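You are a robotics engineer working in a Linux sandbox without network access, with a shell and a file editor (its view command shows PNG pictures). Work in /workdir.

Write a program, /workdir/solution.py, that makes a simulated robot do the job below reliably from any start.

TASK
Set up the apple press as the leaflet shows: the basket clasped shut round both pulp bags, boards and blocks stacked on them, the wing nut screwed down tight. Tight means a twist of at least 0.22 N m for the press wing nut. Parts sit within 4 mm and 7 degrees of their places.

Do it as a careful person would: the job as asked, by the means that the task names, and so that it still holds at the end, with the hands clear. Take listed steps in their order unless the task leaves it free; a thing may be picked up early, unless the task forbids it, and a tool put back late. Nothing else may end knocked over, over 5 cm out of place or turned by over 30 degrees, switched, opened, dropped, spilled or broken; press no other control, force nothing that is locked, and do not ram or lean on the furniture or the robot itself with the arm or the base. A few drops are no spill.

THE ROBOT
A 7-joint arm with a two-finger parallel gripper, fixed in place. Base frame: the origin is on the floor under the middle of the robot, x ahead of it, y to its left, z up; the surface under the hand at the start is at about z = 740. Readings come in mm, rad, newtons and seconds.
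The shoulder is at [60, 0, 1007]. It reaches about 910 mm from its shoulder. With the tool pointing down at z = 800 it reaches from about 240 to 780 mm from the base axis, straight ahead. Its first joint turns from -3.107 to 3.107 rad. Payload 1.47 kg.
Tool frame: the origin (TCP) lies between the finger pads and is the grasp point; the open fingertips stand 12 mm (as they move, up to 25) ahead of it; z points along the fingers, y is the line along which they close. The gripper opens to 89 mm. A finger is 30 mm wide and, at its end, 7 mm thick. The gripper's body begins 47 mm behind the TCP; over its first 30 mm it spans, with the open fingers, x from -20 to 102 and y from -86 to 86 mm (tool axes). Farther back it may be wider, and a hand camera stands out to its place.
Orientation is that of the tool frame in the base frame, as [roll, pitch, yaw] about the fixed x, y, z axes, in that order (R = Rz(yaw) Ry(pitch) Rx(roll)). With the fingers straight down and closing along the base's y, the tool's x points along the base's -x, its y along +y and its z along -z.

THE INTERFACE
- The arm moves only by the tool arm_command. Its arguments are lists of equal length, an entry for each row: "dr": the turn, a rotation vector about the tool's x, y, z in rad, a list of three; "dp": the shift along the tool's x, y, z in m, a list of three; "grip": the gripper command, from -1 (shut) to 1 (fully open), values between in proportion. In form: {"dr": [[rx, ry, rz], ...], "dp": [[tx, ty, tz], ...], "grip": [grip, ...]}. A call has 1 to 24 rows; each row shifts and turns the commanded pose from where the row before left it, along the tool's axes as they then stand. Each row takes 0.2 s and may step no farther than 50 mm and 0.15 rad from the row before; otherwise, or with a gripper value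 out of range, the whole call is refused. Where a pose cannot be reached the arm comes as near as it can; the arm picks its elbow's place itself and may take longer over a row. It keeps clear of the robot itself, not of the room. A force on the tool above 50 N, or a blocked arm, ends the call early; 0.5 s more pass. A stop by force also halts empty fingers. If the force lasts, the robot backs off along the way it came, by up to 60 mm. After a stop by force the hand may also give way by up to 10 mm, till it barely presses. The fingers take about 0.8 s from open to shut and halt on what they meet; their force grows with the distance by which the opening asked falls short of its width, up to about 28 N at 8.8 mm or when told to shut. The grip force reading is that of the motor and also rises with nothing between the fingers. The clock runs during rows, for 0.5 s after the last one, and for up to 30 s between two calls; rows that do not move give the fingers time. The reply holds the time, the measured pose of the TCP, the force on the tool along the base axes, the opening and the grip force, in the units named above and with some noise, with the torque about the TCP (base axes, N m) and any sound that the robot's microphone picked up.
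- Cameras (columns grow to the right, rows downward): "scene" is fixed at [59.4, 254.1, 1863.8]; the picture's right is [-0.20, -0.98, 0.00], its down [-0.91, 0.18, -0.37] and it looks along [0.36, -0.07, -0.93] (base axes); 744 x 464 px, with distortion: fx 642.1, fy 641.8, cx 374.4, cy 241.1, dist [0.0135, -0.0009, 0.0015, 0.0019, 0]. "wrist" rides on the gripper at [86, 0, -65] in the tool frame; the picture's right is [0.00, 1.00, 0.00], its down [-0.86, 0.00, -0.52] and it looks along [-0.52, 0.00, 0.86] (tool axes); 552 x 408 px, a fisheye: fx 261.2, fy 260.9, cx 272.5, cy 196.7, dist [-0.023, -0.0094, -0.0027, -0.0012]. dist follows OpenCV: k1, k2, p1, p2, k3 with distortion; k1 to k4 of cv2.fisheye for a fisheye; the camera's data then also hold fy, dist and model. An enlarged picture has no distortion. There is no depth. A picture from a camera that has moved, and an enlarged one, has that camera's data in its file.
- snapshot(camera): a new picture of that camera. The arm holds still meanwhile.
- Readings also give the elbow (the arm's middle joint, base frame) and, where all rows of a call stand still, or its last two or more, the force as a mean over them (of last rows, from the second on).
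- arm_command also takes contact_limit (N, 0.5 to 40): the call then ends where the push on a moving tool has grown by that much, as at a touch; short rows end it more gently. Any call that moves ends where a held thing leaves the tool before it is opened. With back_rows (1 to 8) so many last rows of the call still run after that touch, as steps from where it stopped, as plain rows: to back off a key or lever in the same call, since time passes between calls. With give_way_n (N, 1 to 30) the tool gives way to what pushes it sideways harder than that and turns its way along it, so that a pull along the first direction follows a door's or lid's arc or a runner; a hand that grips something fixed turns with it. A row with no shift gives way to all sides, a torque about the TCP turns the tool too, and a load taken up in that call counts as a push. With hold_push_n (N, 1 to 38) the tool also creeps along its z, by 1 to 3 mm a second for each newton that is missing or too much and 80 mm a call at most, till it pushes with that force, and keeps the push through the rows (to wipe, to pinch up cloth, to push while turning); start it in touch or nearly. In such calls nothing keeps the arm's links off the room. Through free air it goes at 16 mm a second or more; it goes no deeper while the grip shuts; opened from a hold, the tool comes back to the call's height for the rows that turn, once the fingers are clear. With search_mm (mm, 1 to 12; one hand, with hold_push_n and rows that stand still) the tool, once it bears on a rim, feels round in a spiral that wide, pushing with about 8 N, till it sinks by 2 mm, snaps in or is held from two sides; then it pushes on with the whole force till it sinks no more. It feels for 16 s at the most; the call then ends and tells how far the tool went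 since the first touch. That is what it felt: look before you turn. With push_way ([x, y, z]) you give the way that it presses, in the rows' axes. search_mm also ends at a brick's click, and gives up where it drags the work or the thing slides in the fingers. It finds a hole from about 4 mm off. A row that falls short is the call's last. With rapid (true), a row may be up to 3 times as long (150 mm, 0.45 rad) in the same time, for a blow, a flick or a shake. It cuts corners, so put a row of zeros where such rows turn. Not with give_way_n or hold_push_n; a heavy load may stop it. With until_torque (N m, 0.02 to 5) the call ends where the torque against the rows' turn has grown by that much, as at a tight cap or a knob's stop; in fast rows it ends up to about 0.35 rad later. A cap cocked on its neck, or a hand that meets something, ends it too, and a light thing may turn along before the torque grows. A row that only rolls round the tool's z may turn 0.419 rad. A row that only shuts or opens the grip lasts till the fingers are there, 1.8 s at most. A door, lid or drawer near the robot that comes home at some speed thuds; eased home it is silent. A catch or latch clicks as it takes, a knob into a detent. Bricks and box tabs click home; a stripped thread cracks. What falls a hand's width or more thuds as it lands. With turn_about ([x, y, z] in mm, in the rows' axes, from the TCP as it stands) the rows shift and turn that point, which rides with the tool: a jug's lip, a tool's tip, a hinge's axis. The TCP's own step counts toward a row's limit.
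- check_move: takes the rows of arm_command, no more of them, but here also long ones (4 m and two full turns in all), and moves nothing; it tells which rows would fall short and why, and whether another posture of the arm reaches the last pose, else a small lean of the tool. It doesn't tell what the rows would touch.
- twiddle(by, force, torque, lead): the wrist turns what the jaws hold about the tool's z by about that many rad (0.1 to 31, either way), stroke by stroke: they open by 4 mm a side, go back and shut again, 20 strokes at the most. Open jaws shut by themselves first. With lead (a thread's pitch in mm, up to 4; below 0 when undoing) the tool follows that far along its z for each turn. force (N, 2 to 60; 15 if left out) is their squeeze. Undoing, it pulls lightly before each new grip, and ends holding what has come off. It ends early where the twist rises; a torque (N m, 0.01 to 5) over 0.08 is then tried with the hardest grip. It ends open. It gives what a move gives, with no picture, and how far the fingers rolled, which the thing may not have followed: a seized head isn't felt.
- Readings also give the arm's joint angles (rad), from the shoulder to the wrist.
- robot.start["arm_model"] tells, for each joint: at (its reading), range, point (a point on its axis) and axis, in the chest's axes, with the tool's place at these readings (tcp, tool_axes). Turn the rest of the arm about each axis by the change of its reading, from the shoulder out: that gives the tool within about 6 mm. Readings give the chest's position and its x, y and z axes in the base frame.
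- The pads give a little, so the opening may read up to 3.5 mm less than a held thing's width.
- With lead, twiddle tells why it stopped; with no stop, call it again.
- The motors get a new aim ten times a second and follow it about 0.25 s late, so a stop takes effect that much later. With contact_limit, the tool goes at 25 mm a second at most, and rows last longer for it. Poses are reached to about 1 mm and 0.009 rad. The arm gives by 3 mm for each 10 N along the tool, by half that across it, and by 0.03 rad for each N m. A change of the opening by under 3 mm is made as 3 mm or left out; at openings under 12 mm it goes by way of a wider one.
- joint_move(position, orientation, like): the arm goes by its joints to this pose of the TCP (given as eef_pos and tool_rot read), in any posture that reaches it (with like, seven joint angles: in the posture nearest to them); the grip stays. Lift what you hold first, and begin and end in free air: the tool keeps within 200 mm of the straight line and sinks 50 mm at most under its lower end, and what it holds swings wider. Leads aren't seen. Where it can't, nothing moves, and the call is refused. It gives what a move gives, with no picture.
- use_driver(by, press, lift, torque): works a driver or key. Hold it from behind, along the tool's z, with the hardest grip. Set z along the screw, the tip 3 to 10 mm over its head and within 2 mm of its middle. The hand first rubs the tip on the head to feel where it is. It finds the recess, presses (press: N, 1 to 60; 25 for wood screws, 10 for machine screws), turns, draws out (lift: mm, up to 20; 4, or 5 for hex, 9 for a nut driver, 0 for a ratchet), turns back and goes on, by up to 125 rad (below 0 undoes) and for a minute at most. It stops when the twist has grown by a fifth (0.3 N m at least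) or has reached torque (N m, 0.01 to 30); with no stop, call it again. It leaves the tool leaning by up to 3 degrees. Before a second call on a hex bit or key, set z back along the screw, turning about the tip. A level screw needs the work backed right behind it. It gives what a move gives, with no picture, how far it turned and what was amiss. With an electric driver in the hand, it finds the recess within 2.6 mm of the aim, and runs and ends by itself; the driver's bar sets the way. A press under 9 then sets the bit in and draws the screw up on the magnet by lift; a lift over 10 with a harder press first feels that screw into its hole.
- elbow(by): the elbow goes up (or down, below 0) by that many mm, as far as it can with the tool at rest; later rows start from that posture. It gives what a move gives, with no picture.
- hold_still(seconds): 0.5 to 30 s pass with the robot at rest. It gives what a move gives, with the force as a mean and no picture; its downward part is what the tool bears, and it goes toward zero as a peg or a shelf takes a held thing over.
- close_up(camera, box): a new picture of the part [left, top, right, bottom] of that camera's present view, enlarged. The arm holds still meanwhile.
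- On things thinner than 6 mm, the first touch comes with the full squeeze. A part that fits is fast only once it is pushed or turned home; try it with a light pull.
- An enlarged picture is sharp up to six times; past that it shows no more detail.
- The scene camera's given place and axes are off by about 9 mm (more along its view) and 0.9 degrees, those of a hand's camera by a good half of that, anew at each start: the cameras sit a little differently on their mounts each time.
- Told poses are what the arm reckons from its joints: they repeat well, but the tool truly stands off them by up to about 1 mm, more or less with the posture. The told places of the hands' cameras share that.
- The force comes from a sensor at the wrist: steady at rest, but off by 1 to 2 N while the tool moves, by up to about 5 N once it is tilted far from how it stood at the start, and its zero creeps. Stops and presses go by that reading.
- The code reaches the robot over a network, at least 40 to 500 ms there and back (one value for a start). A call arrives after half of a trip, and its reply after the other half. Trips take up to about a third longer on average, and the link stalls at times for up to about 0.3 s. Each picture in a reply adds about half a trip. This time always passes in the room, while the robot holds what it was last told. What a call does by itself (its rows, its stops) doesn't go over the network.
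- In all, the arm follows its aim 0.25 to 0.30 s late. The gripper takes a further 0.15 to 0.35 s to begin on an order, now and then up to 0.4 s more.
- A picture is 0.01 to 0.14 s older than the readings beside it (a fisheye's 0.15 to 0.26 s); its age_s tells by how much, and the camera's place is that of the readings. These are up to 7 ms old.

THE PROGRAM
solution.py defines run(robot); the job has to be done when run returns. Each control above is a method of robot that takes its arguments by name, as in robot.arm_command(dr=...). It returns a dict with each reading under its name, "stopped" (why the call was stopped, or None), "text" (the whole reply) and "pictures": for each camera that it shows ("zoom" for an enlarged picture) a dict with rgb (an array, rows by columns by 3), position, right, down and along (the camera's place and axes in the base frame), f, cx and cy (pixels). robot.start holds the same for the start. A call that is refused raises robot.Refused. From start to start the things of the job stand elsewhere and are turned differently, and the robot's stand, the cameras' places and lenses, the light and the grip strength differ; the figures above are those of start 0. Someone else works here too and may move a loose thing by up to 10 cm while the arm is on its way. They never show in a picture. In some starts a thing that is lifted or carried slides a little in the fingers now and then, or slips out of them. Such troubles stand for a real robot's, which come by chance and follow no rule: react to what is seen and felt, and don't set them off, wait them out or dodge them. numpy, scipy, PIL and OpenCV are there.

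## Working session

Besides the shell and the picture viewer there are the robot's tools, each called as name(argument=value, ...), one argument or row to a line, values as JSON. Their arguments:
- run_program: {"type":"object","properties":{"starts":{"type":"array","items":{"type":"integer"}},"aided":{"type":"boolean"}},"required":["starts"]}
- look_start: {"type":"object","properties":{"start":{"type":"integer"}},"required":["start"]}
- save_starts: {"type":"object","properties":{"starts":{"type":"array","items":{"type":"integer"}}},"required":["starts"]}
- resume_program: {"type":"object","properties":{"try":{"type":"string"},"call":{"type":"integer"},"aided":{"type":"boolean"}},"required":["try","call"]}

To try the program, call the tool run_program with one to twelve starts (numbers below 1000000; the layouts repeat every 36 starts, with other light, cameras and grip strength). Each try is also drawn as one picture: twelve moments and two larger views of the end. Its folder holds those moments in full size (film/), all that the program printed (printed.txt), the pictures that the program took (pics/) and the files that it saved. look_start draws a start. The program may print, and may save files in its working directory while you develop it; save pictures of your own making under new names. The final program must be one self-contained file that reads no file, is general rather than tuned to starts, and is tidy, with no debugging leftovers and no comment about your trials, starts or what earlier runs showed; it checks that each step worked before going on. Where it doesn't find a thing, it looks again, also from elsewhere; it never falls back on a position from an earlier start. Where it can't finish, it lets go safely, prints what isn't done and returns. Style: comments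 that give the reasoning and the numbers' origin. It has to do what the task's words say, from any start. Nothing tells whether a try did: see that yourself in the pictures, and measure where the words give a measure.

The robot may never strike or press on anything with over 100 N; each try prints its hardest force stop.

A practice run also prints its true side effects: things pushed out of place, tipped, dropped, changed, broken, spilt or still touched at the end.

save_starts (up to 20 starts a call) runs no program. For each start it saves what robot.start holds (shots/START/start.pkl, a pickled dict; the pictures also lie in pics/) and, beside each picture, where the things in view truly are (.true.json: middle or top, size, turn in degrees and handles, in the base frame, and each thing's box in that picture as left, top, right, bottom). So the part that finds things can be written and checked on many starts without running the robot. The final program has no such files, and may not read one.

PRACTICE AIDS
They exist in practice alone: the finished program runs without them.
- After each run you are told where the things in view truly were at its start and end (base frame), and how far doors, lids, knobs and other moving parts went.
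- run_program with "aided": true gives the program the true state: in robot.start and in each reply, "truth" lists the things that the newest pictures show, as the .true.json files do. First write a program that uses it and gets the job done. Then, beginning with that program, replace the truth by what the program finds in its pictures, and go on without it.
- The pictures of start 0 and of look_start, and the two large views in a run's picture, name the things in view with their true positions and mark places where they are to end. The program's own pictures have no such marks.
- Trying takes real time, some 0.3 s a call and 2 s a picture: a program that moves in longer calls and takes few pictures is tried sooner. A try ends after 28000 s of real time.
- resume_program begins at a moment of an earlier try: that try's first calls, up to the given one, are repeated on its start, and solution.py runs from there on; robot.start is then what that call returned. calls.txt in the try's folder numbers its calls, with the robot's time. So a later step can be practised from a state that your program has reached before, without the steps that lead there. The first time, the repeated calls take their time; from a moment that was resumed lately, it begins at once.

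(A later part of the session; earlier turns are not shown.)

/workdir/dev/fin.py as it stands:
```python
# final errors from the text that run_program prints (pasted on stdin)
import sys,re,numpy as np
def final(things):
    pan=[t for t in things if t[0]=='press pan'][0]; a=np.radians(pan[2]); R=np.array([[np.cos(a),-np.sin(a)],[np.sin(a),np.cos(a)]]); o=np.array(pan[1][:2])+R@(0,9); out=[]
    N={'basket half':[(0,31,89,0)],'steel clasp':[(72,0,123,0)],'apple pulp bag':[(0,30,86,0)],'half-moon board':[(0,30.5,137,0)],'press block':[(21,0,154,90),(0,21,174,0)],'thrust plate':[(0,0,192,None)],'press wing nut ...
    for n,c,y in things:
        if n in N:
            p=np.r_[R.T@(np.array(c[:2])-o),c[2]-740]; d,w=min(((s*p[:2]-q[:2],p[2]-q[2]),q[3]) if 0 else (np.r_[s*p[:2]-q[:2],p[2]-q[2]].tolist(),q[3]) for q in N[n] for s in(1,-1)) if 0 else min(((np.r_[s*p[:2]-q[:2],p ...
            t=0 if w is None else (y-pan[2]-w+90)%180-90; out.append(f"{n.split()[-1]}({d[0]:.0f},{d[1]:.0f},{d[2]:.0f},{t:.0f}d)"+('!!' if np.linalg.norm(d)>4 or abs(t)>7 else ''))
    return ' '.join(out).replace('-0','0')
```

```bash
cd /workdir && cat dev/fin2.py && ls runs/061_start178 runs/061_start178/* | head -80 && cat runs/061_start178/printed.txt
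```

```text
import sys,re; sys.path.insert(0,'/workdir/dev')
from fin import final
for line in sys.stdin:
    if ':' not in line: continue
    tag,rest=line.split(':',1)
    things=[(m[0].strip(),[float(x) for x in m[1].split(',')],float(m[2])) for m in re.findall(r'([a-z\- ]+) middle \[([^\]]*)\], turned (-?[\d.]+)',rest)]
    print(tag,final(things))
runs/061_start178/calls.txt
runs/061_start178/film.png
runs/061_start178/printed.txt
runs/061_start178/solution.py

runs/061_start178:
calls.txt
film
film.png
pics
printed.txt
solution.py

runs/061_start178/film:
00_0s.png
01_21s.png
02_42s.png
03_59s.png
04_93s.png
05_111s.png
06_170s.png
07_203s.png
08_254s.png
09_300s.png
10_376s.png
11_422s.png

runs/061_start178/pics:
000_scene.json
000_scene.png
000_wrist.json
000_wrist.png
002_zoom.json
002_zoom.png
004_zoom.json
004_zoom.png
007_zoom.json
007_zoom.png
012_wrist.json
012_wrist.png
015_wrist.json
015_wrist.png
018_wrist.json
018_wrist.png
021_wrist.json
021_wrist.png
024_wrist.json
024_wrist.png
027_wrist.json
027_wrist.png
030_wrist.json
030_wrist.png
033_wrist.json
033_wrist.png
036_wrist.json
036_wrist.png
040_zoom.json
040_zoom.png
043_zoom.json
043_zoom.png
046_zoom.json
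046_zoom.png
049_zoom.json
049_zoom.png
062_wrist.json
062_wrist.png
065_zoom.json
065_zoom.png
069_zoom.json
069_zoom.png
073_zoom.json
073_zoom.png
077_zoom.json
077_zoom.png
079_zoom.json
079_zoom.png
084_zoom.json
084_zoom.png
090_zoom.json
090_zoom.png
The clasp slipped out of the fingers.
Trying again, since the clasp was not where it was thought to be.
Stopped, since no way to take a clasp was found.
Not done: 1 x clasp not in place
Not done: 2 x bag not in place
Not done: 2 x board not in place
Not done: 2 x block not in place
Not done: 2 x block not in place
Not done: 1 x plate not in place
Not done: 1 x nut not in place
```

View /workdir/runs/061_start178/film.png

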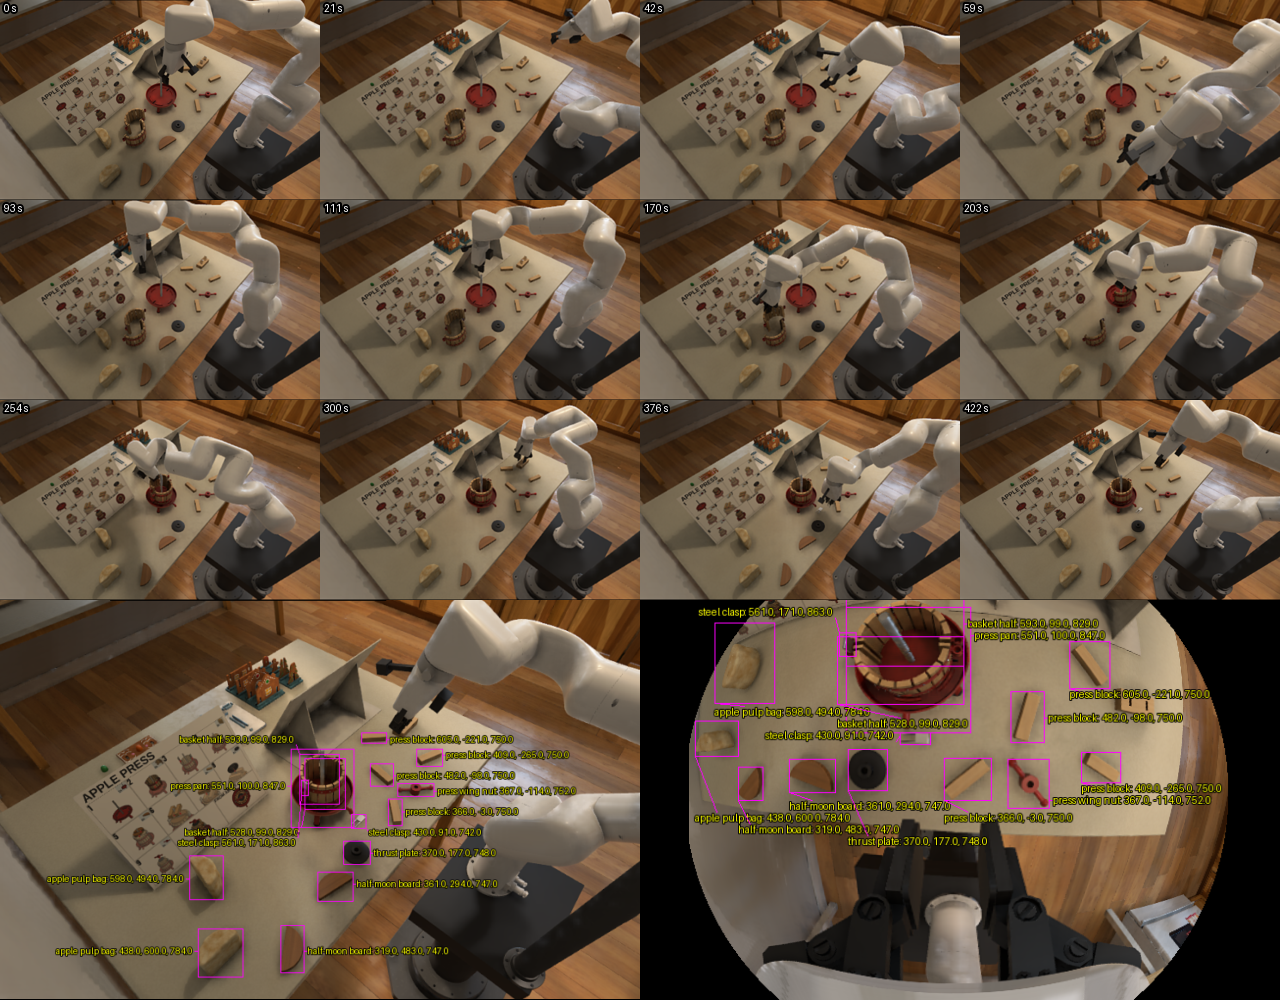

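```bash
cd /workdir && python dev/fin2.py <<'EOF'
179: press pan middle [406.0, 334.0, 847.0], turned 135.0 degrees; basket half middle [423.0, 351.0, 829.0], turned -45.0 degrees; steel clasp middle [450.0, 277.0, 863.0], turned -43.0 degrees; half-moon board middle [423.0, 351.0, 877.0], turned -46.0 degrees; basket half middle [376.0, 304.0, 829.0], turned 135.0 degrees; steel clasp middle [349.0, 379.0, 863.0], turned -43.0 degrees; apple pulp bag middle [422.0, 349.0, 826.0], turned -45.0 degrees; half-moon board middle [376.0, 305.0, 877.0], turned 132.0 degrees; press block middle [415.0, 343.0, 914.0], turned -46.0 degrees; press block middle [385.0, 344.0, 894.0], turned 44.0 degrees; press block middle [415.0, 313.0, 894.0], turned 44.0 degrees; press block middle [385.0, 313.0, 914.0], turned 133.0 degrees; thrust plate middle [400.0, 328.0, 932.0], turned -120.0 degrees; press wing nut middle [400.0, 328.0, 952.0], turned 117.0 degrees
180: press pan middle [499.0, 162.0, 847.0], turned -90.0 degrees; basket half middle [476.0, 162.0, 829.0], turned 90.0 degrees; steel clasp middle [509.0, 89.0, 863.0], turned -89.0 degrees; apple pulp bag middle [480.0, 161.0, 826.0], turned 89.0 degrees; half-moon board middle [540.0, 162.0, 877.0], turned -90.0 degrees; basket half middle [540.0, 162.0, 829.0], turned -90.0 degrees; steel clasp middle [507.0, 233.0, 863.0], turned 91.0 degrees; half-moon board middle [477.0, 161.0, 877.0], turned 90.0 degrees; press block middle [508.0, 183.0, 894.0], turned -179.0 degrees; press block middle [509.0, 142.0, 894.0], turned 0.0 degrees; press block middle [530.0, 164.0, 914.0], turned 90.0 degrees; press block middle [487.0, 162.0, 914.0], turned -89.0 degrees; thrust plate middle [508.0, 161.0, 932.0], turned 7.0 degrees; press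 wing nut middle [508.0, 162.0, 952.0], turned -66.0 degrees
181: press pan middle [328.0, 503.0, 847.0], turned -48.0 degrees; basket half middle [358.0, 531.0, 829.0], turned -48.0 degrees; steel clasp middle [287.0, 562.0, 863.0], turned 135.0 degrees; apple pulp bag middle [313.0, 490.0, 826.0], turned 132.0 degrees; half-moon board middle [358.0, 531.0, 877.0], turned -48.0 degrees; basket half middle [311.0, 486.0, 829.0], turned 132.0 degrees; steel clasp middle [383.0, 456.0, 863.0], turned -48.0 degrees; apple pulp bag middle [356.0, 529.0, 826.0], turned -50.0 degrees; half-moon board middle [311.0, 487.0, 877.0], turned 132.0 degrees; press block middle [320.0, 524.0, 894.0], turned -139.0 degrees; press block middle [349.0, 493.0, 894.0], turned -139.0 degrees; press block middle [319.0, 495.0, 914.0], turned 132.0 degrees; press block middle [351.0, 522.0, 914.0], turned -48.0 degrees; thrust plate middle [335.0, 510.0, 932.0], turned 71.0 degrees; press wing nut middle [335.0, 509.0, 952.0], turned 157.0 degrees
182: press pan middle [551.0, 0.0, 847.0], turned -90.0 degrees; basket half middle [528.0, -1.0, 829.0], turned 90.0 degrees; steel clasp middle [560.0, -72.0, 863.0], turned 90.0 degrees; half-moon board middle [591.0, -2.0, 877.0], turned -90.0 degrees; basket half middle [592.0, -1.0, 829.0], turned -90.0 degrees; steel clasp middle [560.0, 70.0, 863.0], turned -90.0 degrees; apple pulp bag middle [532.0, -1.0, 826.0], turned 86.0 degrees; half-moon board middle [530.0, -2.0, 877.0], turned 90.0 degrees; press block middle [559.0, 21.0, 894.0], turned 0.0 degrees; press block middle [538.0, 0.0, 914.0], turned -91.0 degrees; press block middle [581.0, -1.0, 914.0], turned -91.0 degrees; press block middle [560.0, -20.0, 894.0], turned 180.0 degrees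; thrust plate middle [560.0, -1.0, 932.0], turned 134.0 degrees; press wing nut middle [560.0, 0.0, 952.0], turned 63.0 degrees
183: press pan middle [542.0, 55.0, 847.0], turned -91.0 degrees; basket half middle [583.0, 54.0, 829.0], turned -92.0 degrees; steel clasp middle [549.0, -16.0, 863.0], turned 88.0 degrees; apple pulp bag middle [582.0, 55.0, 826.0], turned -90.0 degrees; half-moon board middle [518.0, 56.0, 877.0], turned 89.0 degrees; basket half middle [518.0, 56.0, 829.0], turned 89.0 degrees; steel clasp middle [553.0, 127.0, 863.0], turned 89.0 degrees; apple pulp bag middle [521.0, 57.0, 826.0], turned 89.0 degrees; half-moon board middle [583.0, 55.0, 877.0], turned -91.0 degrees; press block middle [550.0, 34.0, 894.0], turned 179.0 degrees; press block middle [552.0, 76.0, 894.0], turned 177.0 degrees; press block middle [530.0, 56.0, 914.0], turned -92.0 degrees; press block middle [571.0, 56.0, 914.0], turned -91.0 degrees; thrust plate middle [551.0, 56.0, 932.0], turned -114.0 degrees; press wing nut middle [551.0, 55.0, 952.0], turned 99.0 degrees
184: press pan middle [537.0, 7.0, 847.0], turned -94.0 degrees; basket half middle [514.0, 8.0, 829.0], turned 87.0 degrees; steel clasp middle [542.0, -65.0, 863.0], turned -94.0 degrees; apple pulp bag middle [518.0, 9.0, 826.0], turned 87.0 degrees; half-moon board middle [515.0, 8.0, 877.0], turned 86.0 degrees; basket half middle [578.0, 5.0, 829.0], turned -93.0 degrees; steel clasp middle [550.0, 78.0, 863.0], turned -93.0 degrees; apple pulp bag middle [577.0, 6.0, 826.0], turned -95.0 degrees; half-moon board middle [578.0, 5.0, 877.0], turned -93.0 degrees; press block middle [545.0, -14.0, 894.0], turned 176.0 degrees; press block middle [525.0, 8.0, 914.0], turned 86.0 degrees; press block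 middle [566.0, 5.0, 914.0], turned 86.0 degrees; press block middle [548.0, 28.0, 894.0], turned 175.0 degrees; thrust plate middle [546.0, 7.0, 932.0], turned 169.0 degrees; press wing nut middle [546.0, 7.0, 952.0], turned -100.0 degrees
185: press pan middle [410.0, 428.0, 847.0], turned -135.0 degrees; basket half middle [393.0, 445.0, 829.0], turned 45.0 degrees; steel clasp middle [365.0, 371.0, 863.0], turned 46.0 degrees; apple pulp bag middle [395.0, 443.0, 826.0], turned 46.0 degrees; half-moon board middle [394.0, 444.0, 877.0], turned 45.0 degrees; basket half middle [439.0, 399.0, 829.0], turned -135.0 degrees; steel clasp middle [467.0, 473.0, 863.0], turned 45.0 degrees; apple pulp bag middle [439.0, 400.0, 826.0], turned -136.0 degrees; half-moon board middle [439.0, 401.0, 877.0], turned -135.0 degrees; press block middle [436.0, 437.0, 894.0], turned 131.0 degrees; press block middle [402.0, 405.0, 894.0], turned 134.0 degrees; press block middle [402.0, 437.0, 914.0], turned -137.0 degrees; press block middle [432.0, 407.0, 914.0], turned -137.0 degrees; thrust plate middle [417.0, 422.0, 932.0], turned -62.0 degrees; press wing nut middle [416.0, 422.0, 952.0], turned -78.0 degrees
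186: press pan middle [477.0, 438.0, 847.0], turned -47.0 degrees; basket half middle [460.0, 423.0, 829.0], turned 132.0 degrees; steel clasp middle [436.0, 497.0, 863.0], turned 130.0 degrees; apple pulp bag middle [463.0, 425.0, 826.0], turned 133.0 degrees; half-moon board middle [507.0, 465.0, 877.0], turned -46.0 degrees; basket half middle [508.0, 465.0, 829.0], turned -48.0 degrees; steel clasp middle [533.0, 391.0, 863.0], turned 131.0 degrees; apple pulp bag middle [508.0, 465.0, 826.0], turned -47.0 degrees; half-moon board middle [460.0, 424.0, 877.0], turned 132.0 degrees; press block middle [498.0, 429.0, 894.0], turned 43.0 degrees; press block middle [500.0, 458.0, 914.0], turned 133.0 degrees; press block middle [469.0, 461.0, 894.0], turned -137.0 degrees; press block middle [466.0, 430.0, 914.0], turned 133.0 degrees; thrust plate middle [484.0, 444.0, 932.0], turned -12.0 degrees; press wing nut middle [484.0, 444.0, 952.0], turned -45.0 degrees
187: press pan middle [551.0, -50.0, 847.0], turned -90.0 degrees; basket half middle [593.0, -51.0, 829.0], turned -91.0 degrees; steel clasp middle [559.0, -123.0, 863.0], turned 88.0 degrees; apple pulp bag middle [530.0, -48.0, 826.0], turned 88.0 degrees; half-moon board middle [528.0, -51.0, 877.0], turned 90.0 degrees; basket half middle [528.0, -50.0, 829.0], turned 89.0 degrees; steel clasp middle [561.0, 21.0, 863.0], turned -93.0 degrees; apple pulp bag middle [592.0, -51.0, 826.0], turned -92.0 degrees; half-moon board middle [593.0, -52.0, 877.0], turned -91.0 degrees; press block middle [561.0, -29.0, 894.0], turned 180.0 degrees; press block middle [561.0, -71.0, 894.0], turned -2.0 degrees; press block middle [581.0, -52.0, 914.0], turned -91.0 degrees; press block middle [541.0, -49.0, 914.0],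 turned -92.0 degrees; thrust plate middle [561.0, -51.0, 932.0], turned -57.0 degrees; press wing nut middle [560.0, -50.0, 952.0], turned 66.0 degrees
EOF
cat dev/fin.py; tail -30 runs/061_start178/calls.txt | cut -c1-220; ls runs/061_start178/pics | tail -30
```

```text
179 half(0,2,0,0d) clasp(-1,0,0,2d) board(0,3,0,-1d) half(0,2,0,0d) clasp(0,-1,0,2d) bag(1,1,0,0d) board(1,2,0,-3d) block(0,1,0,-1d) block(1,-1,0,-1d) block(0,1,0,-1d) block(0,0,0,-2d) plate(0,-1,0,0d) nut(0,-1,0,0d)
180 half(0,1,0,0d) clasp(1,1,0,1d) bag(-1,-2,0,-1d) board(0,2,0,0d) half(0,1,0,0d) clasp(-1,1,0,1d) board(-1,0,0,0d) block(0,0,0,1d) block(-1,1,0,0d) block(-2,1,0,0d) block(0,0,0,1d) plate(1,0,0,0d) nut(0,0,0,0d)
181 half(-1,1,0,0d) clasp(-1,0,0,3d) bag(0,-1,0,0d) board(-1,2,0,0d) half(-1,2,0,0d) clasp(0,0,0,0d) bag(-1,-1,0,-2d) board(-1,2,0,0d) block(0,1,0,-1d) block(0,0,0,-1d) block(0,0,0,0d) block(1,0,0,0d) plate(-1,1,0,0d) nut(0,0,0,0d)
182 half(-1,1,0,0d) clasp(0,0,0,0d) board(2,0,0,0d) half(1,1,0,0d) clasp(-2,0,0,0d) bag(-1,-2,0,-4d) board(-2,0,0,0d) block(0,1,0,0d) block(0,1,0,-1d) block(1,0,0,-1d) block(-1,0,0,0d) plate(1,0,0,0d) nut(0,0,0,0d)
183 half(0,1,0,-1d) clasp(-1,-1,0,-1d) bag(-1,1,0,1d) board(1,3,0,0d) half(1,2,0,0d) clasp(0,-1,0,0d) bag(2,0,0,0d) board(-1,1,0,0d) block(0,-1,0,0d) block(0,-1,0,-2d) block(1,0,0,-1d) block(-2,-1,0,0d) plate(-1,0,0,0d) nut(0,0,0,0d)
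184 half(-1,1,0,1d) clasp(-1,1,0,0d) bag(1,-2,0,1d) board(-1,1,0,0d) half(-1,1,0,1d) clasp(0,1,0,1d) bag(-2,1,0,-1d) board(-1,2,0,1d) block(-1,0,0,0d) block(0,0,0,0d) block(0,-1,0,0d) block(1,-1,0,-1d) plate(-1,0,0,0d) nut(-1,0,0,0d)
185 half(0,2,0,0d) clasp(0,-1,0,1d) bag(0,0,0,1d) board(0,1,0,0d) half(0,1,0,0d) clasp(0,1,0,0d) bag(-1,1,0,-1d) board(-1,0,0,0d) block(4,-3,0,-4d)!! block(1,2,0,-1d) block(1,0,0,-2d) block(-1,0,0,-2d) plate(-1,0,0,0d) nut(0,-1,0,0d)
186 half(1,1,0,-1d) clasp(-1,-1,0,-3d) bag(0,-2,0,0d) board(1,1,0,1d) half(1,1,0,-1d) clasp(1,0,0,-2d) bag(1,2,0,0d) board(1,0,0,-1d) block(0,0,0,0d) block(1,0,0,0d) block(1,-1,0,0d) block(2,2,0,0d) plate(0,0,0,0d) nut(0,0,0,0d)
187 half(1,2,0,-1d) clasp(1,-1,0,-2d) bag(2,0,0,-2d) board(-1,2,0,0d) half(0,1,0,-1d) clasp(-1,-1,0,-3d) bag(1,2,0,-2d) board(2,2,0,-1d) block(0,-1,0,0d) block(0,1,0,-2d) block(2,0,0,-1d) block(1,-2,0,-2d) plate(1,1,0,0d) nut(0,0,0,0d)
# final errors from the text that run_program prints (pasted on stdin)
import sys,re,numpy as np
def final(things):
    pan=[t for t in things if t[0]=='press pan'][0]; a=np.radians(pan[2]); R=np.array([[np.cos(a),-np.sin(a)],[np.sin(a),np.cos(a)]]); o=np.array(pan[1][:2])+R@(0,9); out=[]
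    N={'basket half':[(0,31,89,0)],'steel clasp':[(72,0,123,0)],'apple pulp bag':[(0,30,86,0)],'half-moon board':[(0,30.5,137,0)],'press block':[(21,0,154,90),(0,21,174,0)],'thrust plate':[(0,0,192,None)],'press wing nut':[(0,0,212,None)]}
    for n,c,y in things:
        if n in N:
            p=np.r_[R.T@(np.array(c[:2])-o),c[2]-740]; d,w=min(((s*p[:2]-q[:2],p[2]-q[2]),q[3]) if 0 else (np.r_[s*p[:2]-q[:2],p[2]-q[2]].tolist(),q[3]) for q in N[n] for s in(1,-1)) if 0 else min(((np.r_[s*p[:2]-q[:2],p[2]-q[2]],q[3]) for q in N[n] for s in(1,-1)),key=lambda e:np.linalg.norm(e[0]))
            t=0 if w is None else (y-pan[2]-w+90)%180-90; out.append(f"{n.split()[-1]}({d[0]:.0f},{d[1]:.0f},{d[2]:.0f},{t:.0f}d)"+('!!' if np.linalg.norm(d)>4 or abs(t)>7 else ''))
    return ' '.join(out).replace('-0','0')
116 331.8 s snapshot
117 336.8 s arm_command
118 336.9 s snapshot
119 348.2 s arm_command
120 354.9 s arm_command
121 357.2 s arm_command
122 357.4 s snapshot
123 361.6 s arm_command
124 361.7 s close_up
125 363.2 s arm_command
126 365.7 s arm_command
127 367.4 s arm_command
128 369.1 s arm_command
129 375.7 s arm_command
130 376.6 s arm_command
131 376.8 s close_up
132 381.6 s arm_command
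133 381.8 s close_up
134 385.3 s arm_command
135 385.5 s close_up
136 387.6 s arm_command
137 393.1 s arm_command
138 394.7 s arm_command
139 396.4 s arm_command
140 398.1 s arm_command
141 398.3 s close_up
142 402.4 s arm_command
143 402.5 s close_up
144 421.8 s arm_command
145 422.0 s snapshot
122_zoom.json
122_zoom.png
129_wrist.json
129_wrist.png
131_zoom.json
131_zoom.png
138_zoom.json
138_zoom.png
146_wrist.json
146_wrist.png
148_wrist.json
148_wrist.png
151_wrist.json
151_wrist.png
156_wrist.json
156_wrist.png
158_zoom.json
158_zoom.png
166_zoom.json
166_zoom.png
168_zoom.json
168_zoom.png
170_zoom.json
170_zoom.png
177_zoom.json
177_zoom.png
179_zoom.json
179_zoom.png
182_wrist.json
182_wrist.png
```

```bash
cd /workdir && sed -n 1,420p src/i_job.py
```

```text
from h_scout import *  # build: drop


# ---------------------------------------------------------------- taking and carrying

class Hold:
    """A part in the jaws, with its pose T in the tool's frame."""

    def __init__(self, thing, g):
        self.thing, self.grasp = thing, g
        self.T, self.outline = inv(g.T), thing.shape

    @property
    def body(self):
        return np.r_[hand(round(self.grasp.width)).skin, apply(self.T, self.thing.shape.skin)]

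    def see_resting(self, view, screens):
        """Measures the part before it is lifted, while only its place and turn on its support are unknown.

        A curved part is pinched along a line only, and may or may not turn to the jaws as they close.
        """
        shape, before = self.thing.shape, self.thing.T
        pinch = apply(view.tool, fingertip(self.grasp.width) * UP)
        starts = [(0, before), (0, before @ self.grasp.skew),
                  *((0.05, nudged(before, pinch, np.zeros(3), (0, 0, turn))) for turn in rad([5, -5, 10, -10]))]
        _, T, _ = max(((doubt, *settle([view], shape, start, screens, 2, 4)) for doubt, start in starts),
                      key=lambda entry: entry[2].support - entry[0])
        LOG("  resting", (inv(inv(self.grasp.T)) @ inv(view.tool) @ T)[:3, 3], np.degrees(turn_of(self.grasp.T @ inv(view.tool) @ T)), f"{_.support:.2f}")  # build: drop
        self.T = inv(view.tool) @ T
        # Later pictures are compared with this one's outline, so that the model's own errors cancel.
        self.outline = traced(view, shape, inv(view.T) @ T, 1.5 if self.thing.kind == "bag" else 0.4)

    def see(self, views, screens):
        """The part's pose once it has slid or swung in the plane of the pads, which leave it no other freedom."""
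        def slid(x):
            return nudged(self.T, fingertip(self.grasp.width) * UP, x[:3], x[3:])

        terms = [term(view, self.outline, lambda x, view=view: view.tool @ slid(x), screens) for view in views]
        fit = fit_widely(terms, [2, 0.4, 2, 0.008, 0.05, 0.015], 8, (3, 1, 3, 1, 3, 1))
        LOG("  held", fit.x * (1, 1, 1, 57, 57, 57), f"{fit.support:.2f} n{fit.count:.0f}")  # build: drop
        return slid(fit.x)


class Porter(Scout):
    """Takes parts, carries them and sets them down."""

    def __init__(self, robot):
        super().__init__(robot)
        self.hold, self.source, self.mishaps = None, None, 0

    def varied(self, choice):
        """The grasps, with their costs shuffled after mishaps in a row, so that a bad one is not tried for ever."""
        shuffle = np.random.default_rng(self.mishaps).uniform(0, max(0, self.mishaps - 1), len(choice))
        return [g._replace(cost=g.cost + extra) for g, extra in zip(choice, shuffle)]

    def plan_carry(self, thing, choice, goals, hover, most_drop):
        """The best Plan to one of the goals for which the arm also has a way, or None."""
        if self.piled(thing) or thing.kind in TOPS and room_to_lift(thing.shape, thing.T, [self.pan.bulk], 1) < 1:
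            return None
        planner = self.planner(thing)
        for _ in range(8):
            plan = planner.plan(thing, choice, goals, hover * UP, self.solids(thing), most_drop)
            if plan is None:
                break
            g = plan.grasp
            ends = shifted(thing.T @ g.skew @ g.T, LIFT * UP), shifted(plan.goal @ g.T, hover * UP)
            # Between two good poses, the wrist may have to flip, or the arm be too short to pass over the spindle.
            if planner.route(*ends, Hold(thing, g).body, 14, 25):
                return plan
            LOG("  no route", np.degrees(heading(ends[0])), np.degrees(heading(ends[1])))  # build: drop
            choice = [other for other in choice if norm(turn_of(inv(other.T) @ g.T)) > 0.05]
        return None

    def check_hold(self):
        """Keeps the held part's pose up to date, and notices by the closing jaws if it has slipped out."""
        thing = self.hold.thing
        thing.T = self.arm.T @ self.hold.T
        if self.arm.gap < self.hold.grasp.width / 2 or "left the tool" in (self.arm.stopped or ""):
            LOG("SLIP", thing.kind, thing.middle)  # build: drop
            print(f"The {thing.kind} slipped out of the fingers.")
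            self.hold = None
            self.forget(thing)
            if thing.kind == "block":
                self.rests["block"] = [np.eye(4), rolled("block", np.eye(4), (np.pi / 2, 0, 0))]
            raise Lost(thing)

    def follow(self, way, **options):
        stopped = self.arm.go(*way, **options)
        self.check_hold()
        if stopped:
            raise Lost(self.hold.thing)

    def grip(self, thing, g, take):
        """Brings the tool from just above a part down to take, grips the part and lifts it."""
        arm, opening = self.arm, self.arm.gap
        arm.go(shifted(take, LIFT * UP))
        if arm.go(take, step=4, contact_limit=5) and arm.T[2, 3] > take[2, 3] + 4:
            raise Lost(thing.holder or thing)
        # A part that is taken askew may stay so, and then holds the jaws farther apart.
        if not g.width - 4 < arm.jaws(0) < max(g.width + 4, g.opening - 10):
            arm.jaws(opening)
            self.forget(thing)
            raise Lost(thing)
        self.hold, thing.holder = Hold(thing, g), None
        if thing.kind != "clasp":
            view = self.eyes.zoom(apply(thing.T, thing.shape.corners))
            self.hold.see_resting(view, self.solids(thing))
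            self.check_hold(); TRUE(self, thing, view)  # build: drop
        self.follow([shifted(arm.aim, LIFT * UP)], step=8)

    def approach(self, thing, g):
        """Looks at a loose part, and brings the hand over it for a grasp."""
        self.arm.jaws(g.opening)
        seen = thing.holder or thing
        self.travel(self.lookout(seen, *heading(thing.T @ g.skew @ g.T)), 235)
        view = self.eyes.look()
        if self.pan_gone([view]):
            raise Lost(self.pan)
        self.sight(thing, view, 4)
        # A last look from just above, since the part may have been moved while the arm came down.
        self.travel(shifted(thing.T @ g.skew @ g.T, LIFT * UP), 0)
        self.sight(thing, self.eyes.zoom(apply(seen.T, seen.shape.corners)), 2.5)

    def take(self, thing, g):
        self.approach(thing, g)
        take = thing.T @ g.skew @ g.T
        self.source = take, thing.T, thing.holder
        self.grip(thing, g, take)

    def way_to(self, *ends):
        """A low way for the tool with its part, to the first of some poses that has one."""
        planner = self.planner(self.hold.thing)
        for T in ends:
            if way := planner.route(self.arm.aim, T, self.hold.body, 14, 25):
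                return way
        raise Blocked(f"no way to carry the {self.hold.thing.kind} was found")

    def shows_press(self, T):
        """Whether the camera would see a good part of the pan's rim, with the tool and the held part at T."""
        points = apply(inv(T) @ self.pan.T, level(arc(90, n=24), 57))
        inside = self.eyes.first.holds(self.eyes.first.pixels(apply(inv(self.eyes.mount), points)), 20)
        eye = self.eyes.mount[:3, 3]
        behind = self.hold.thing.shape.hides(apply(inv(self.hold.T), eye), apply(inv(self.hold.T), points))
        return (inside & ~behind).mean() > 0.4

    def carry(self, goals):
        """Carries the part to the press, with a look at the pan on the way, before it could strike a moved one."""
        way = self.way_to(*(goal @ inv(self.hold.T) for goal in goals))
        showing = [k for k, T in enumerate(way[:-1]) if self.shows_press(T)]
        # The pan's radius, 100 mm that it may have been moved, and half a basket.
        afar = [k for k in showing if norm(way[k][:2, 3] - self.pan.T[:2, 3]) > 270]
        for k in afar[-1:] or showing[:1]:
            self.follow(way[:k + 1], step=25)
            way = way[k + 1:]
            if self.pan_gone([self.eyes.zoom(apply(self.pan.T, self.pan.shape.corners))]):
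                raise Lost(self.pan)
        self.follow(way, step=25)

    def let_go(self):
        self.hold = None
        self.arm.jaws(self.arm.gap + LET_GO)
        self.arm.move(LIFT * UP, step=8)

    def set_down(self, T):
        """Brings the tool over T, lowers the part till it touches, and lets go."""
        self.follow(self.way_to(shifted(T, LIFT * UP)), step=25)
        self.arm.go(shifted(T, -4 * UP), step=2, contact_limit=4)
        self.check_hold()
        self.let_go()

    def put_back(self):
        """Sets the part in hand, if any, down where it was taken."""
        for _ in range(3):
            if self.hold:
                thing = self.hold.thing
                with contextlib.suppress(Lost):
                    self.set_down(self.source[0])
                    thing.T, thing.holder = self.source[1:]
        if self.hold:
            raise Unfinished(f"the {self.hold.thing.kind} could not be put back")

    def fetch(self, thing):
        """Sets a part on a free spot in easy reach, upright if it can; returns whether there was a way."""
        if thing.holder:
            return False
        choice, centred = self.varied(fetching_grasps(thing.kind)), pose(-thing.shape.middle * (1, 1, 0))
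        # A block on its side may be rolled either way, while a clasp can only lie.
        upright = dict(block=[centred, centred @ rolled("block", np.eye(4), (np.pi, 0, 0))], clasp=[])
        as_it_lies = [shifted(thing.T, -np.r_[thing.middle[:2], self.table])] * int(lean_of(thing.T) > 1)
        spots = self.free_spots(thing)[:24:6]
        for rests, spot in itertools.product((upright.get(thing.kind, [centred]), as_it_lies), spots):
            goals = [flat(*spot, self.table, yaw) @ rest for yaw in rad(np.arange(0, 360, 30)) for rest in rests]
            if thing.kind == "clasp":
                # It will have to be taken aslant, which needs much room on its head's side.
                goals = [T for T in goals if self.planner(thing).plan(
                    Thing("clasp", T), grasps("clasp"), [T], LIFT * UP, self.solids(thing), 0)]
            plan = goals and self.plan_carry(thing, choice, goals, LIFT, 0)
            if plan:
                LOG("== fetch", thing.kind, spot, f"cost {plan.cost:.1f}", np.degrees(turn_of(plan.grasp.skew)), np.degrees(heading(thing.T @ plan.grasp.skew @ plan.grasp.T)))  # build: drop
                self.take(thing, plan.grasp)
                self.set_down(plan.goal @ inv(self.hold.T))
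                self.forget(thing)
                self.search(spot)
                return True
        return False

    def drag(self, by):
        """Lowers the shut fingertips on the part under them, slides it along by that much, and rises again."""
        arm, way = self.arm, by / norm(by)
        if arm.move(-(LIFT + 5) * UP, step=2, contact_limit=2):
            start, free, asked, gone = arm.T[:3, 3], arm.force, 0, 0
            # 3 mm deeper it presses with about 6 N, and holds better than the part's support.
            arm.move(-3 * UP, step=1, rest=2)
            # The arm gives by about 1 mm for each newton, so it goes on by what is missing, unless the part is stuck.
            # The last strides are short, or else it would be tensed like a spring and jump by 5 mm.
            while norm(by) - gone > 0.7 and asked - gone < 14 and (free - arm.force) @ way < 12 and not arm.stopped:
                stride = np.clip((norm(by) - gone) / 3, 1, 12)
                arm.move(stride * way, step=1.5, rest=2)
                asked, gone = asked + stride, (arm.T[:3, 3] - start) @ way
            arm.move((gone - asked) * way, step=2)
        arm.move(LIFT * UP, step=8)

    def pull_clear(self, thing):
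        """Drags a flat part from under the pan, or off or from between others; returns whether there was a way."""
        if thing.kind not in TOPS or thing.holder:
            return False
        planner, shape = self.planner(thing), thing.shape
        # Pressed where it rests on another part, it might take that one along.
        choice = [g._replace(cost=g.cost + 3 * planner.covered(apply(thing.T @ g.T, fingertip(0) * UP)))
                  for g in self.varied(presses(thing, TOPS[thing.kind]))]
        tightest = min(2, clearance(shape, thing.T, planner.obstacles))
        ways = level(np.r_[arc(35, n=12)[1:], arc(70, n=12)[1:]], 0)
        goals = [shifted(thing.T, by) for by in ways[self.inland((thing.middle + ways)[:, :2]) > 50]
                 if all(clearance(shape, shifted(thing.T, share * by), planner.obstacles) >= tightest
                        for share in (0.25, 0.5, 0.75, 1))]
        now, *rooms = (room_to_lift(shape, T, planner.obstacles, 40) for T in [thing.T, *goals])
        for least in (35, 20, 5):
            better = [goal for goal, room in zip(goals, rooms) if room > max(least, now + 5)]
            plan = better and planner.plan(thing, choice, better, LIFT * UP, self.solids(thing), 0)
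            if plan:
                by = (plan.goal - thing.T)[:3, 3]
                LOG("== fetch drag", thing.kind, by, least, f"cost {plan.cost:.1f}", np.degrees(heading(thing.T @ plan.grasp.T)), plan.grasp.T[:3, 3])  # build: drop
                self.approach(thing, plan.grasp)
                self.arm.go(shifted(thing.T @ plan.grasp.T, LIFT * UP))
                self.drag(by)
                self.forget(thing)
                self.search(thing.middle + by)
                return True
        return False


# ---------------------------------------------------------------- the job

# What goes where, in the leaflet's order: a kind of part and its seats in the pan's frame. Halves are
# aimed outward by half their play, so that they clear each other, the keys and the spindle.
HALF_TURN = flat(0, 0, 0, np.pi)
STEPS = [(kind, [seat] if kind in ("plate", "nut") else [seat, HALF_TURN @ seat]) for kind, seat in [
    ("basket", flat(0, 1.3, FLOOR)), ("clasp", flat(EYE_X, 0, 98)), ("bag", flat(0, 0.3, FLOOR)),
    ("board", flat(0, 1.4, 130)), ("block", flat(21, 0, 144, np.pi / 2)), ("block", flat(0, 21, 164)),
    ("plate", flat(0, 0, 184)), ("nut", flat(0, 0, SPINDLE_TOP - 2))]]
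# The turns, in degrees, after which a part sits just as well.
ALIKE = dict(clasp=180, block=180, plate=30, nut=30)
# How high over its seat a part is lined up: about 10 mm over the rim, eye or spindle that it has to pass.
HOVER = dict(basket=24, clasp=35, bag=104, board=18, block=12, plate=41, nut=12)
# How far a part may be let go over its seat where the fingers do not fit into the basket or between blocks.
MOST_DROP = dict(bag=33, board=4.4, block=3)
# Where to aim, one try after the other, when a part lands on a rim: the play is only about 1 mm each way.
RETRIES = [(0, 0), (0, 1), (0, -1), (1.5, 0), (-1.5, 0), (0, 2), (2.5, 1), (-2.5, 1), (0, -2)]
# What is checked again after bags and boards, or after a mishap with one, since they rub on the basket halves.
DISTURBED = dict(bag=("basket", "clasp"), board=("clasp",))
NUT_SEAT, PITCH = 200.0, 1.75  # the plate's top, and the lead of the M12 spindle
TIGHT = 0.35  # N m, to be read twice in a row: 0.22 is asked for, and a reading may be 0.1 off while the pads slip


class Job(Porter):
    """Builds up the press."""

    def __init__(self, robot):
        super().__init__(robot)
        self.steps, self.faults = [(kind, list(seats)) for kind, seats in STEPS], []

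    def look_at(self, thing, seat, spindle):
        """An enlarged picture of a part and of its seat with 20 mm round it, and maybe of the spindle's top."""
        corners = thing.shape.corners
        around = corners + 20 * np.sign(corners - thing.shape.middle) * (1, 1, 0)
        top = disc(10, SPINDLE_TOP, SPINDLE_TOP, 4 * spindle)
        return self.eyes.zoom(np.r_[apply(thing.T, corners), apply(self.pan.T, np.r_[apply(seat, around), top])])

    def measure(self, seat):
        """Finds the held part and the press in one picture, so that the camera's errors cancel."""
        self.check_hold()
        hold, thing = self.hold, self.hold.thing
        on_spindle = thing.kind in ("plate", "nut")
        view = self.look_at(thing, seat, on_spindle)
        T = hold.see([view], self.solids(thing))
        if norm(apply(T, thing.shape.corners) - apply(hold.T, thing.shape.corners), axis=1).max() > 4:
            # An edge of the press may pass for the part's own, but does not rise with the hand.
            self.arm.move(15 * UP, step=8, rest=2)
            self.check_hold()
            before, view = view, self.look_at(thing, seat, on_spindle)
            T = hold.see([before, view], self.solids(thing))
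        hold.T, thing.T = T, view.tool @ T
        self.find_press([view], thing, ["pan"] if on_spindle else ["pan", "basket", "board", "block"])
        TRUE(self, thing, view)  # build: drop

    def line_up(self, seat):
        """Hovers the part right over its seat, given in the pan's frame."""
        thing = self.hold.thing
        for _ in range(4):
            self.measure(seat)
            hover = shifted(self.pan.T @ seat, HOVER[thing.kind] * UP)
            off = norm((apply(hover, thing.shape.corners) - apply(thing.T, thing.shape.corners))[:, :2], axis=1).max()
            self.follow([hover @ inv(self.hold.T)], step=10, rest=2, contact_limit=5)
            if off < 2.5:
                break

    def lower(self, goal, drop):
        """Lowers the part till it touches or is drop over its goal; returns whether it got there."""
        kind, put = self.hold.thing.kind, shifted(goal @ inv(self.hold.T), drop * UP)
        # Clasp, bag and plate may rub on their way in. For the rest, more force would only swing them in the fingers.
        limit = dict(clasp=6, bag=6, plate=8).get(kind, 3)
        if self.arm.aim[2, 3] < put[2, 3] + 45 or not self.arm.go(shifted(put, 40 * UP), step=4, contact_limit=limit):
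            self.check_hold()
            self.arm.go(put if drop else shifted(put, -6 * UP), step=1.5, contact_limit=limit)
        self.check_hold()
        short = self.arm.T[2, 3] - put[2, 3]
        LOG("  lowered", (self.arm.T - put)[:3, 3], "drop", round(drop, 1), bool(self.arm.stopped))  # build: drop
        # Rims, keys and eyes stand 6 mm or more over a seat.
        return short < 3.5

    def insert(self, seat, drop):
        """Lowers the held part into its seat, aiming a little differently each time that it lands on a rim."""
        for x, y in RETRIES:
            aim = seat @ flat(x, y, 0)
            self.line_up(aim)
            hover = self.arm.aim
            if self.lower(self.pan.T @ aim, drop):
                return
            on_rim = self.arm.T[2, 3] < hover[2, 3] - 3
            self.follow([hover], step=8)
            if not on_rim:
                break
        # It must sit in the fingers otherwise than thought, and has to be taken anew.
        raise Lost(self.hold.thing)

    def inspect(self, thing, seat):
        """Measures a part that has been let go; returns by what shift and how many degrees it is off its seat.

        Seen from straight over the spindle, its place does not depend on any height; a second view tells those.
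        """
        thing.T = self.pan.T @ seat
        near = norm(self.arm.T[:2, 3] - self.pan.T[:2, 3]) < 250
        views = [self.look_at(thing, seat, False)] if near else []
        R = pointing(heading(self.arm.aim)[0] if near else self.reach.bearing(self.pan.middle), 0.26)
        overhead = pose(apply(self.pan.T, 370 * UP) - R @ self.eyes.mount[:3, 3], R)
        above = self.planner().perch(overhead, self.arm.gap, 235)
        if above is not None:
            with contextlib.suppress(Blocked):
                self.travel(above, 0)
                views.append(self.look_at(thing, seat, True))
        self.find_press(views, thing, ["pan"])
        goal = self.pan.T @ seat
        middle, screens = apply(goal, thing.shape.middle), self.solids(thing)
        terms = [term(view, thing.shape, lambda x: nudged(goal, middle, x[:3], x[3:]), screens) for view in views]
        # Little but its top shows of a bag, so its place is best told by taking it as upright.
        lean = 0.008 if thing.kind == "bag" else 0.025
        fit = Fit(terms, [1.7, 1.7, 1.5, lean, lean, dict(nut=0.3, clasp=0.1).get(thing.kind, 0.03)], 7)
        if fit.support < 0.4:
            # With so much freedom a model matches a little better by chance, which must not count.
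            wide = Fit(terms, [6, 6, 4, 0.05, 0.05, 0.3], 22)
            LOG("  wide", round(fit.support, 2), round(wide.support, 2), wide.x)  # build: drop
            fit = wide if wide.support > fit.support + 0.1 else fit
        thing.T = nudged(goal, middle, fit.x[:3], fit.x[3:])
        LOG("  seated", fit.x * (1, 1, 1, 57, 57, 57), f"{fit.support:.2f} n{fit.count:.0f}"); TRUE(self, thing, views[-1])  # build: drop
        if fit.support < 0.2:
            raise Lost(thing)
        return fit.x[:3], np.degrees(norm(fit.x[3:5] if thing.kind in ("plate", "nut") else fit.x[3:]))

    def reach_for(self, part, choice, goal):
        """Brings the hand over a part of the press, ready to move it to a goal; returns the grasp, or None."""
        plan = self.planner(part).plan(part, choice, [goal], LIFT * UP, self.solids(part), 0)
        with contextlib.suppress(Blocked):
            if plan:
                LOG("  nudge", part.kind, (goal - part.T)[:3, 3], np.degrees(heading(part.T @ plan.grasp.T)), plan.grasp.width)  # build: drop
                self.arm.jaws(plan.grasp.opening)
                self.travel(shifted(part.T @ plan.grasp.T, LIFT * UP), 0)
                return plan.grasp
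        return None

    def centre(self, thing, seat):
        """Inspects a part and, since no finger fits beside a bag or board, slides those by a fingertip on top."""
        shift, turn = self.inspect(thing, seat)
        for _ in range(5):
            off, downhill = shift @ thing.T[:3, 0], thing.T[:3, 2] * (1, 1, 0)
            if thing.kind == "bag" and abs(off) > 1 and norm(shift[:2]) > 2.1 and abs(shift[2]) < 3:
                # A bag has play along the seam. Pressed behind its middle, it slides rather than tips.
                by, spots = -off * thing.T[:3, 0], [(12 * np.sign(off), 32, HEIGHT["bag"])]
            elif thing.kind == "board" and (norm(downhill) > 0.045 or shift[2] > 2.2):
                # A board that has caught on the rim, 6 mm up, leans by 4 to 8 degrees toward where it has to go.
                by, spots = (40 * downhill - shift) * (1, 1, 0), TOPS["board"]
            else:
                break
            if not self.reach_for(thing, presses(thing, spots), shifted(thing.T, by)):
                break
            self.drag(by)
            shift, turn = self.inspect(thing, seat)
        return shift, turn

    def ease(self, part, choice, goal, force):
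        """Grips a part of the press and slides it to a goal with at most that force; returns whether it had a way."""
        g = self.reach_for(part, choice, goal)
        if g is None:
            return False
        if not self.arm.go(part.T @ g.T, step=4, contact_limit=5):
            self.arm.jaws(0)
            self.arm.go(goal @ g.T, step=2, turn=0.03, rest=2, contact_limit=force)
        self.let_go()
        return True

    def draw_in(self):
```

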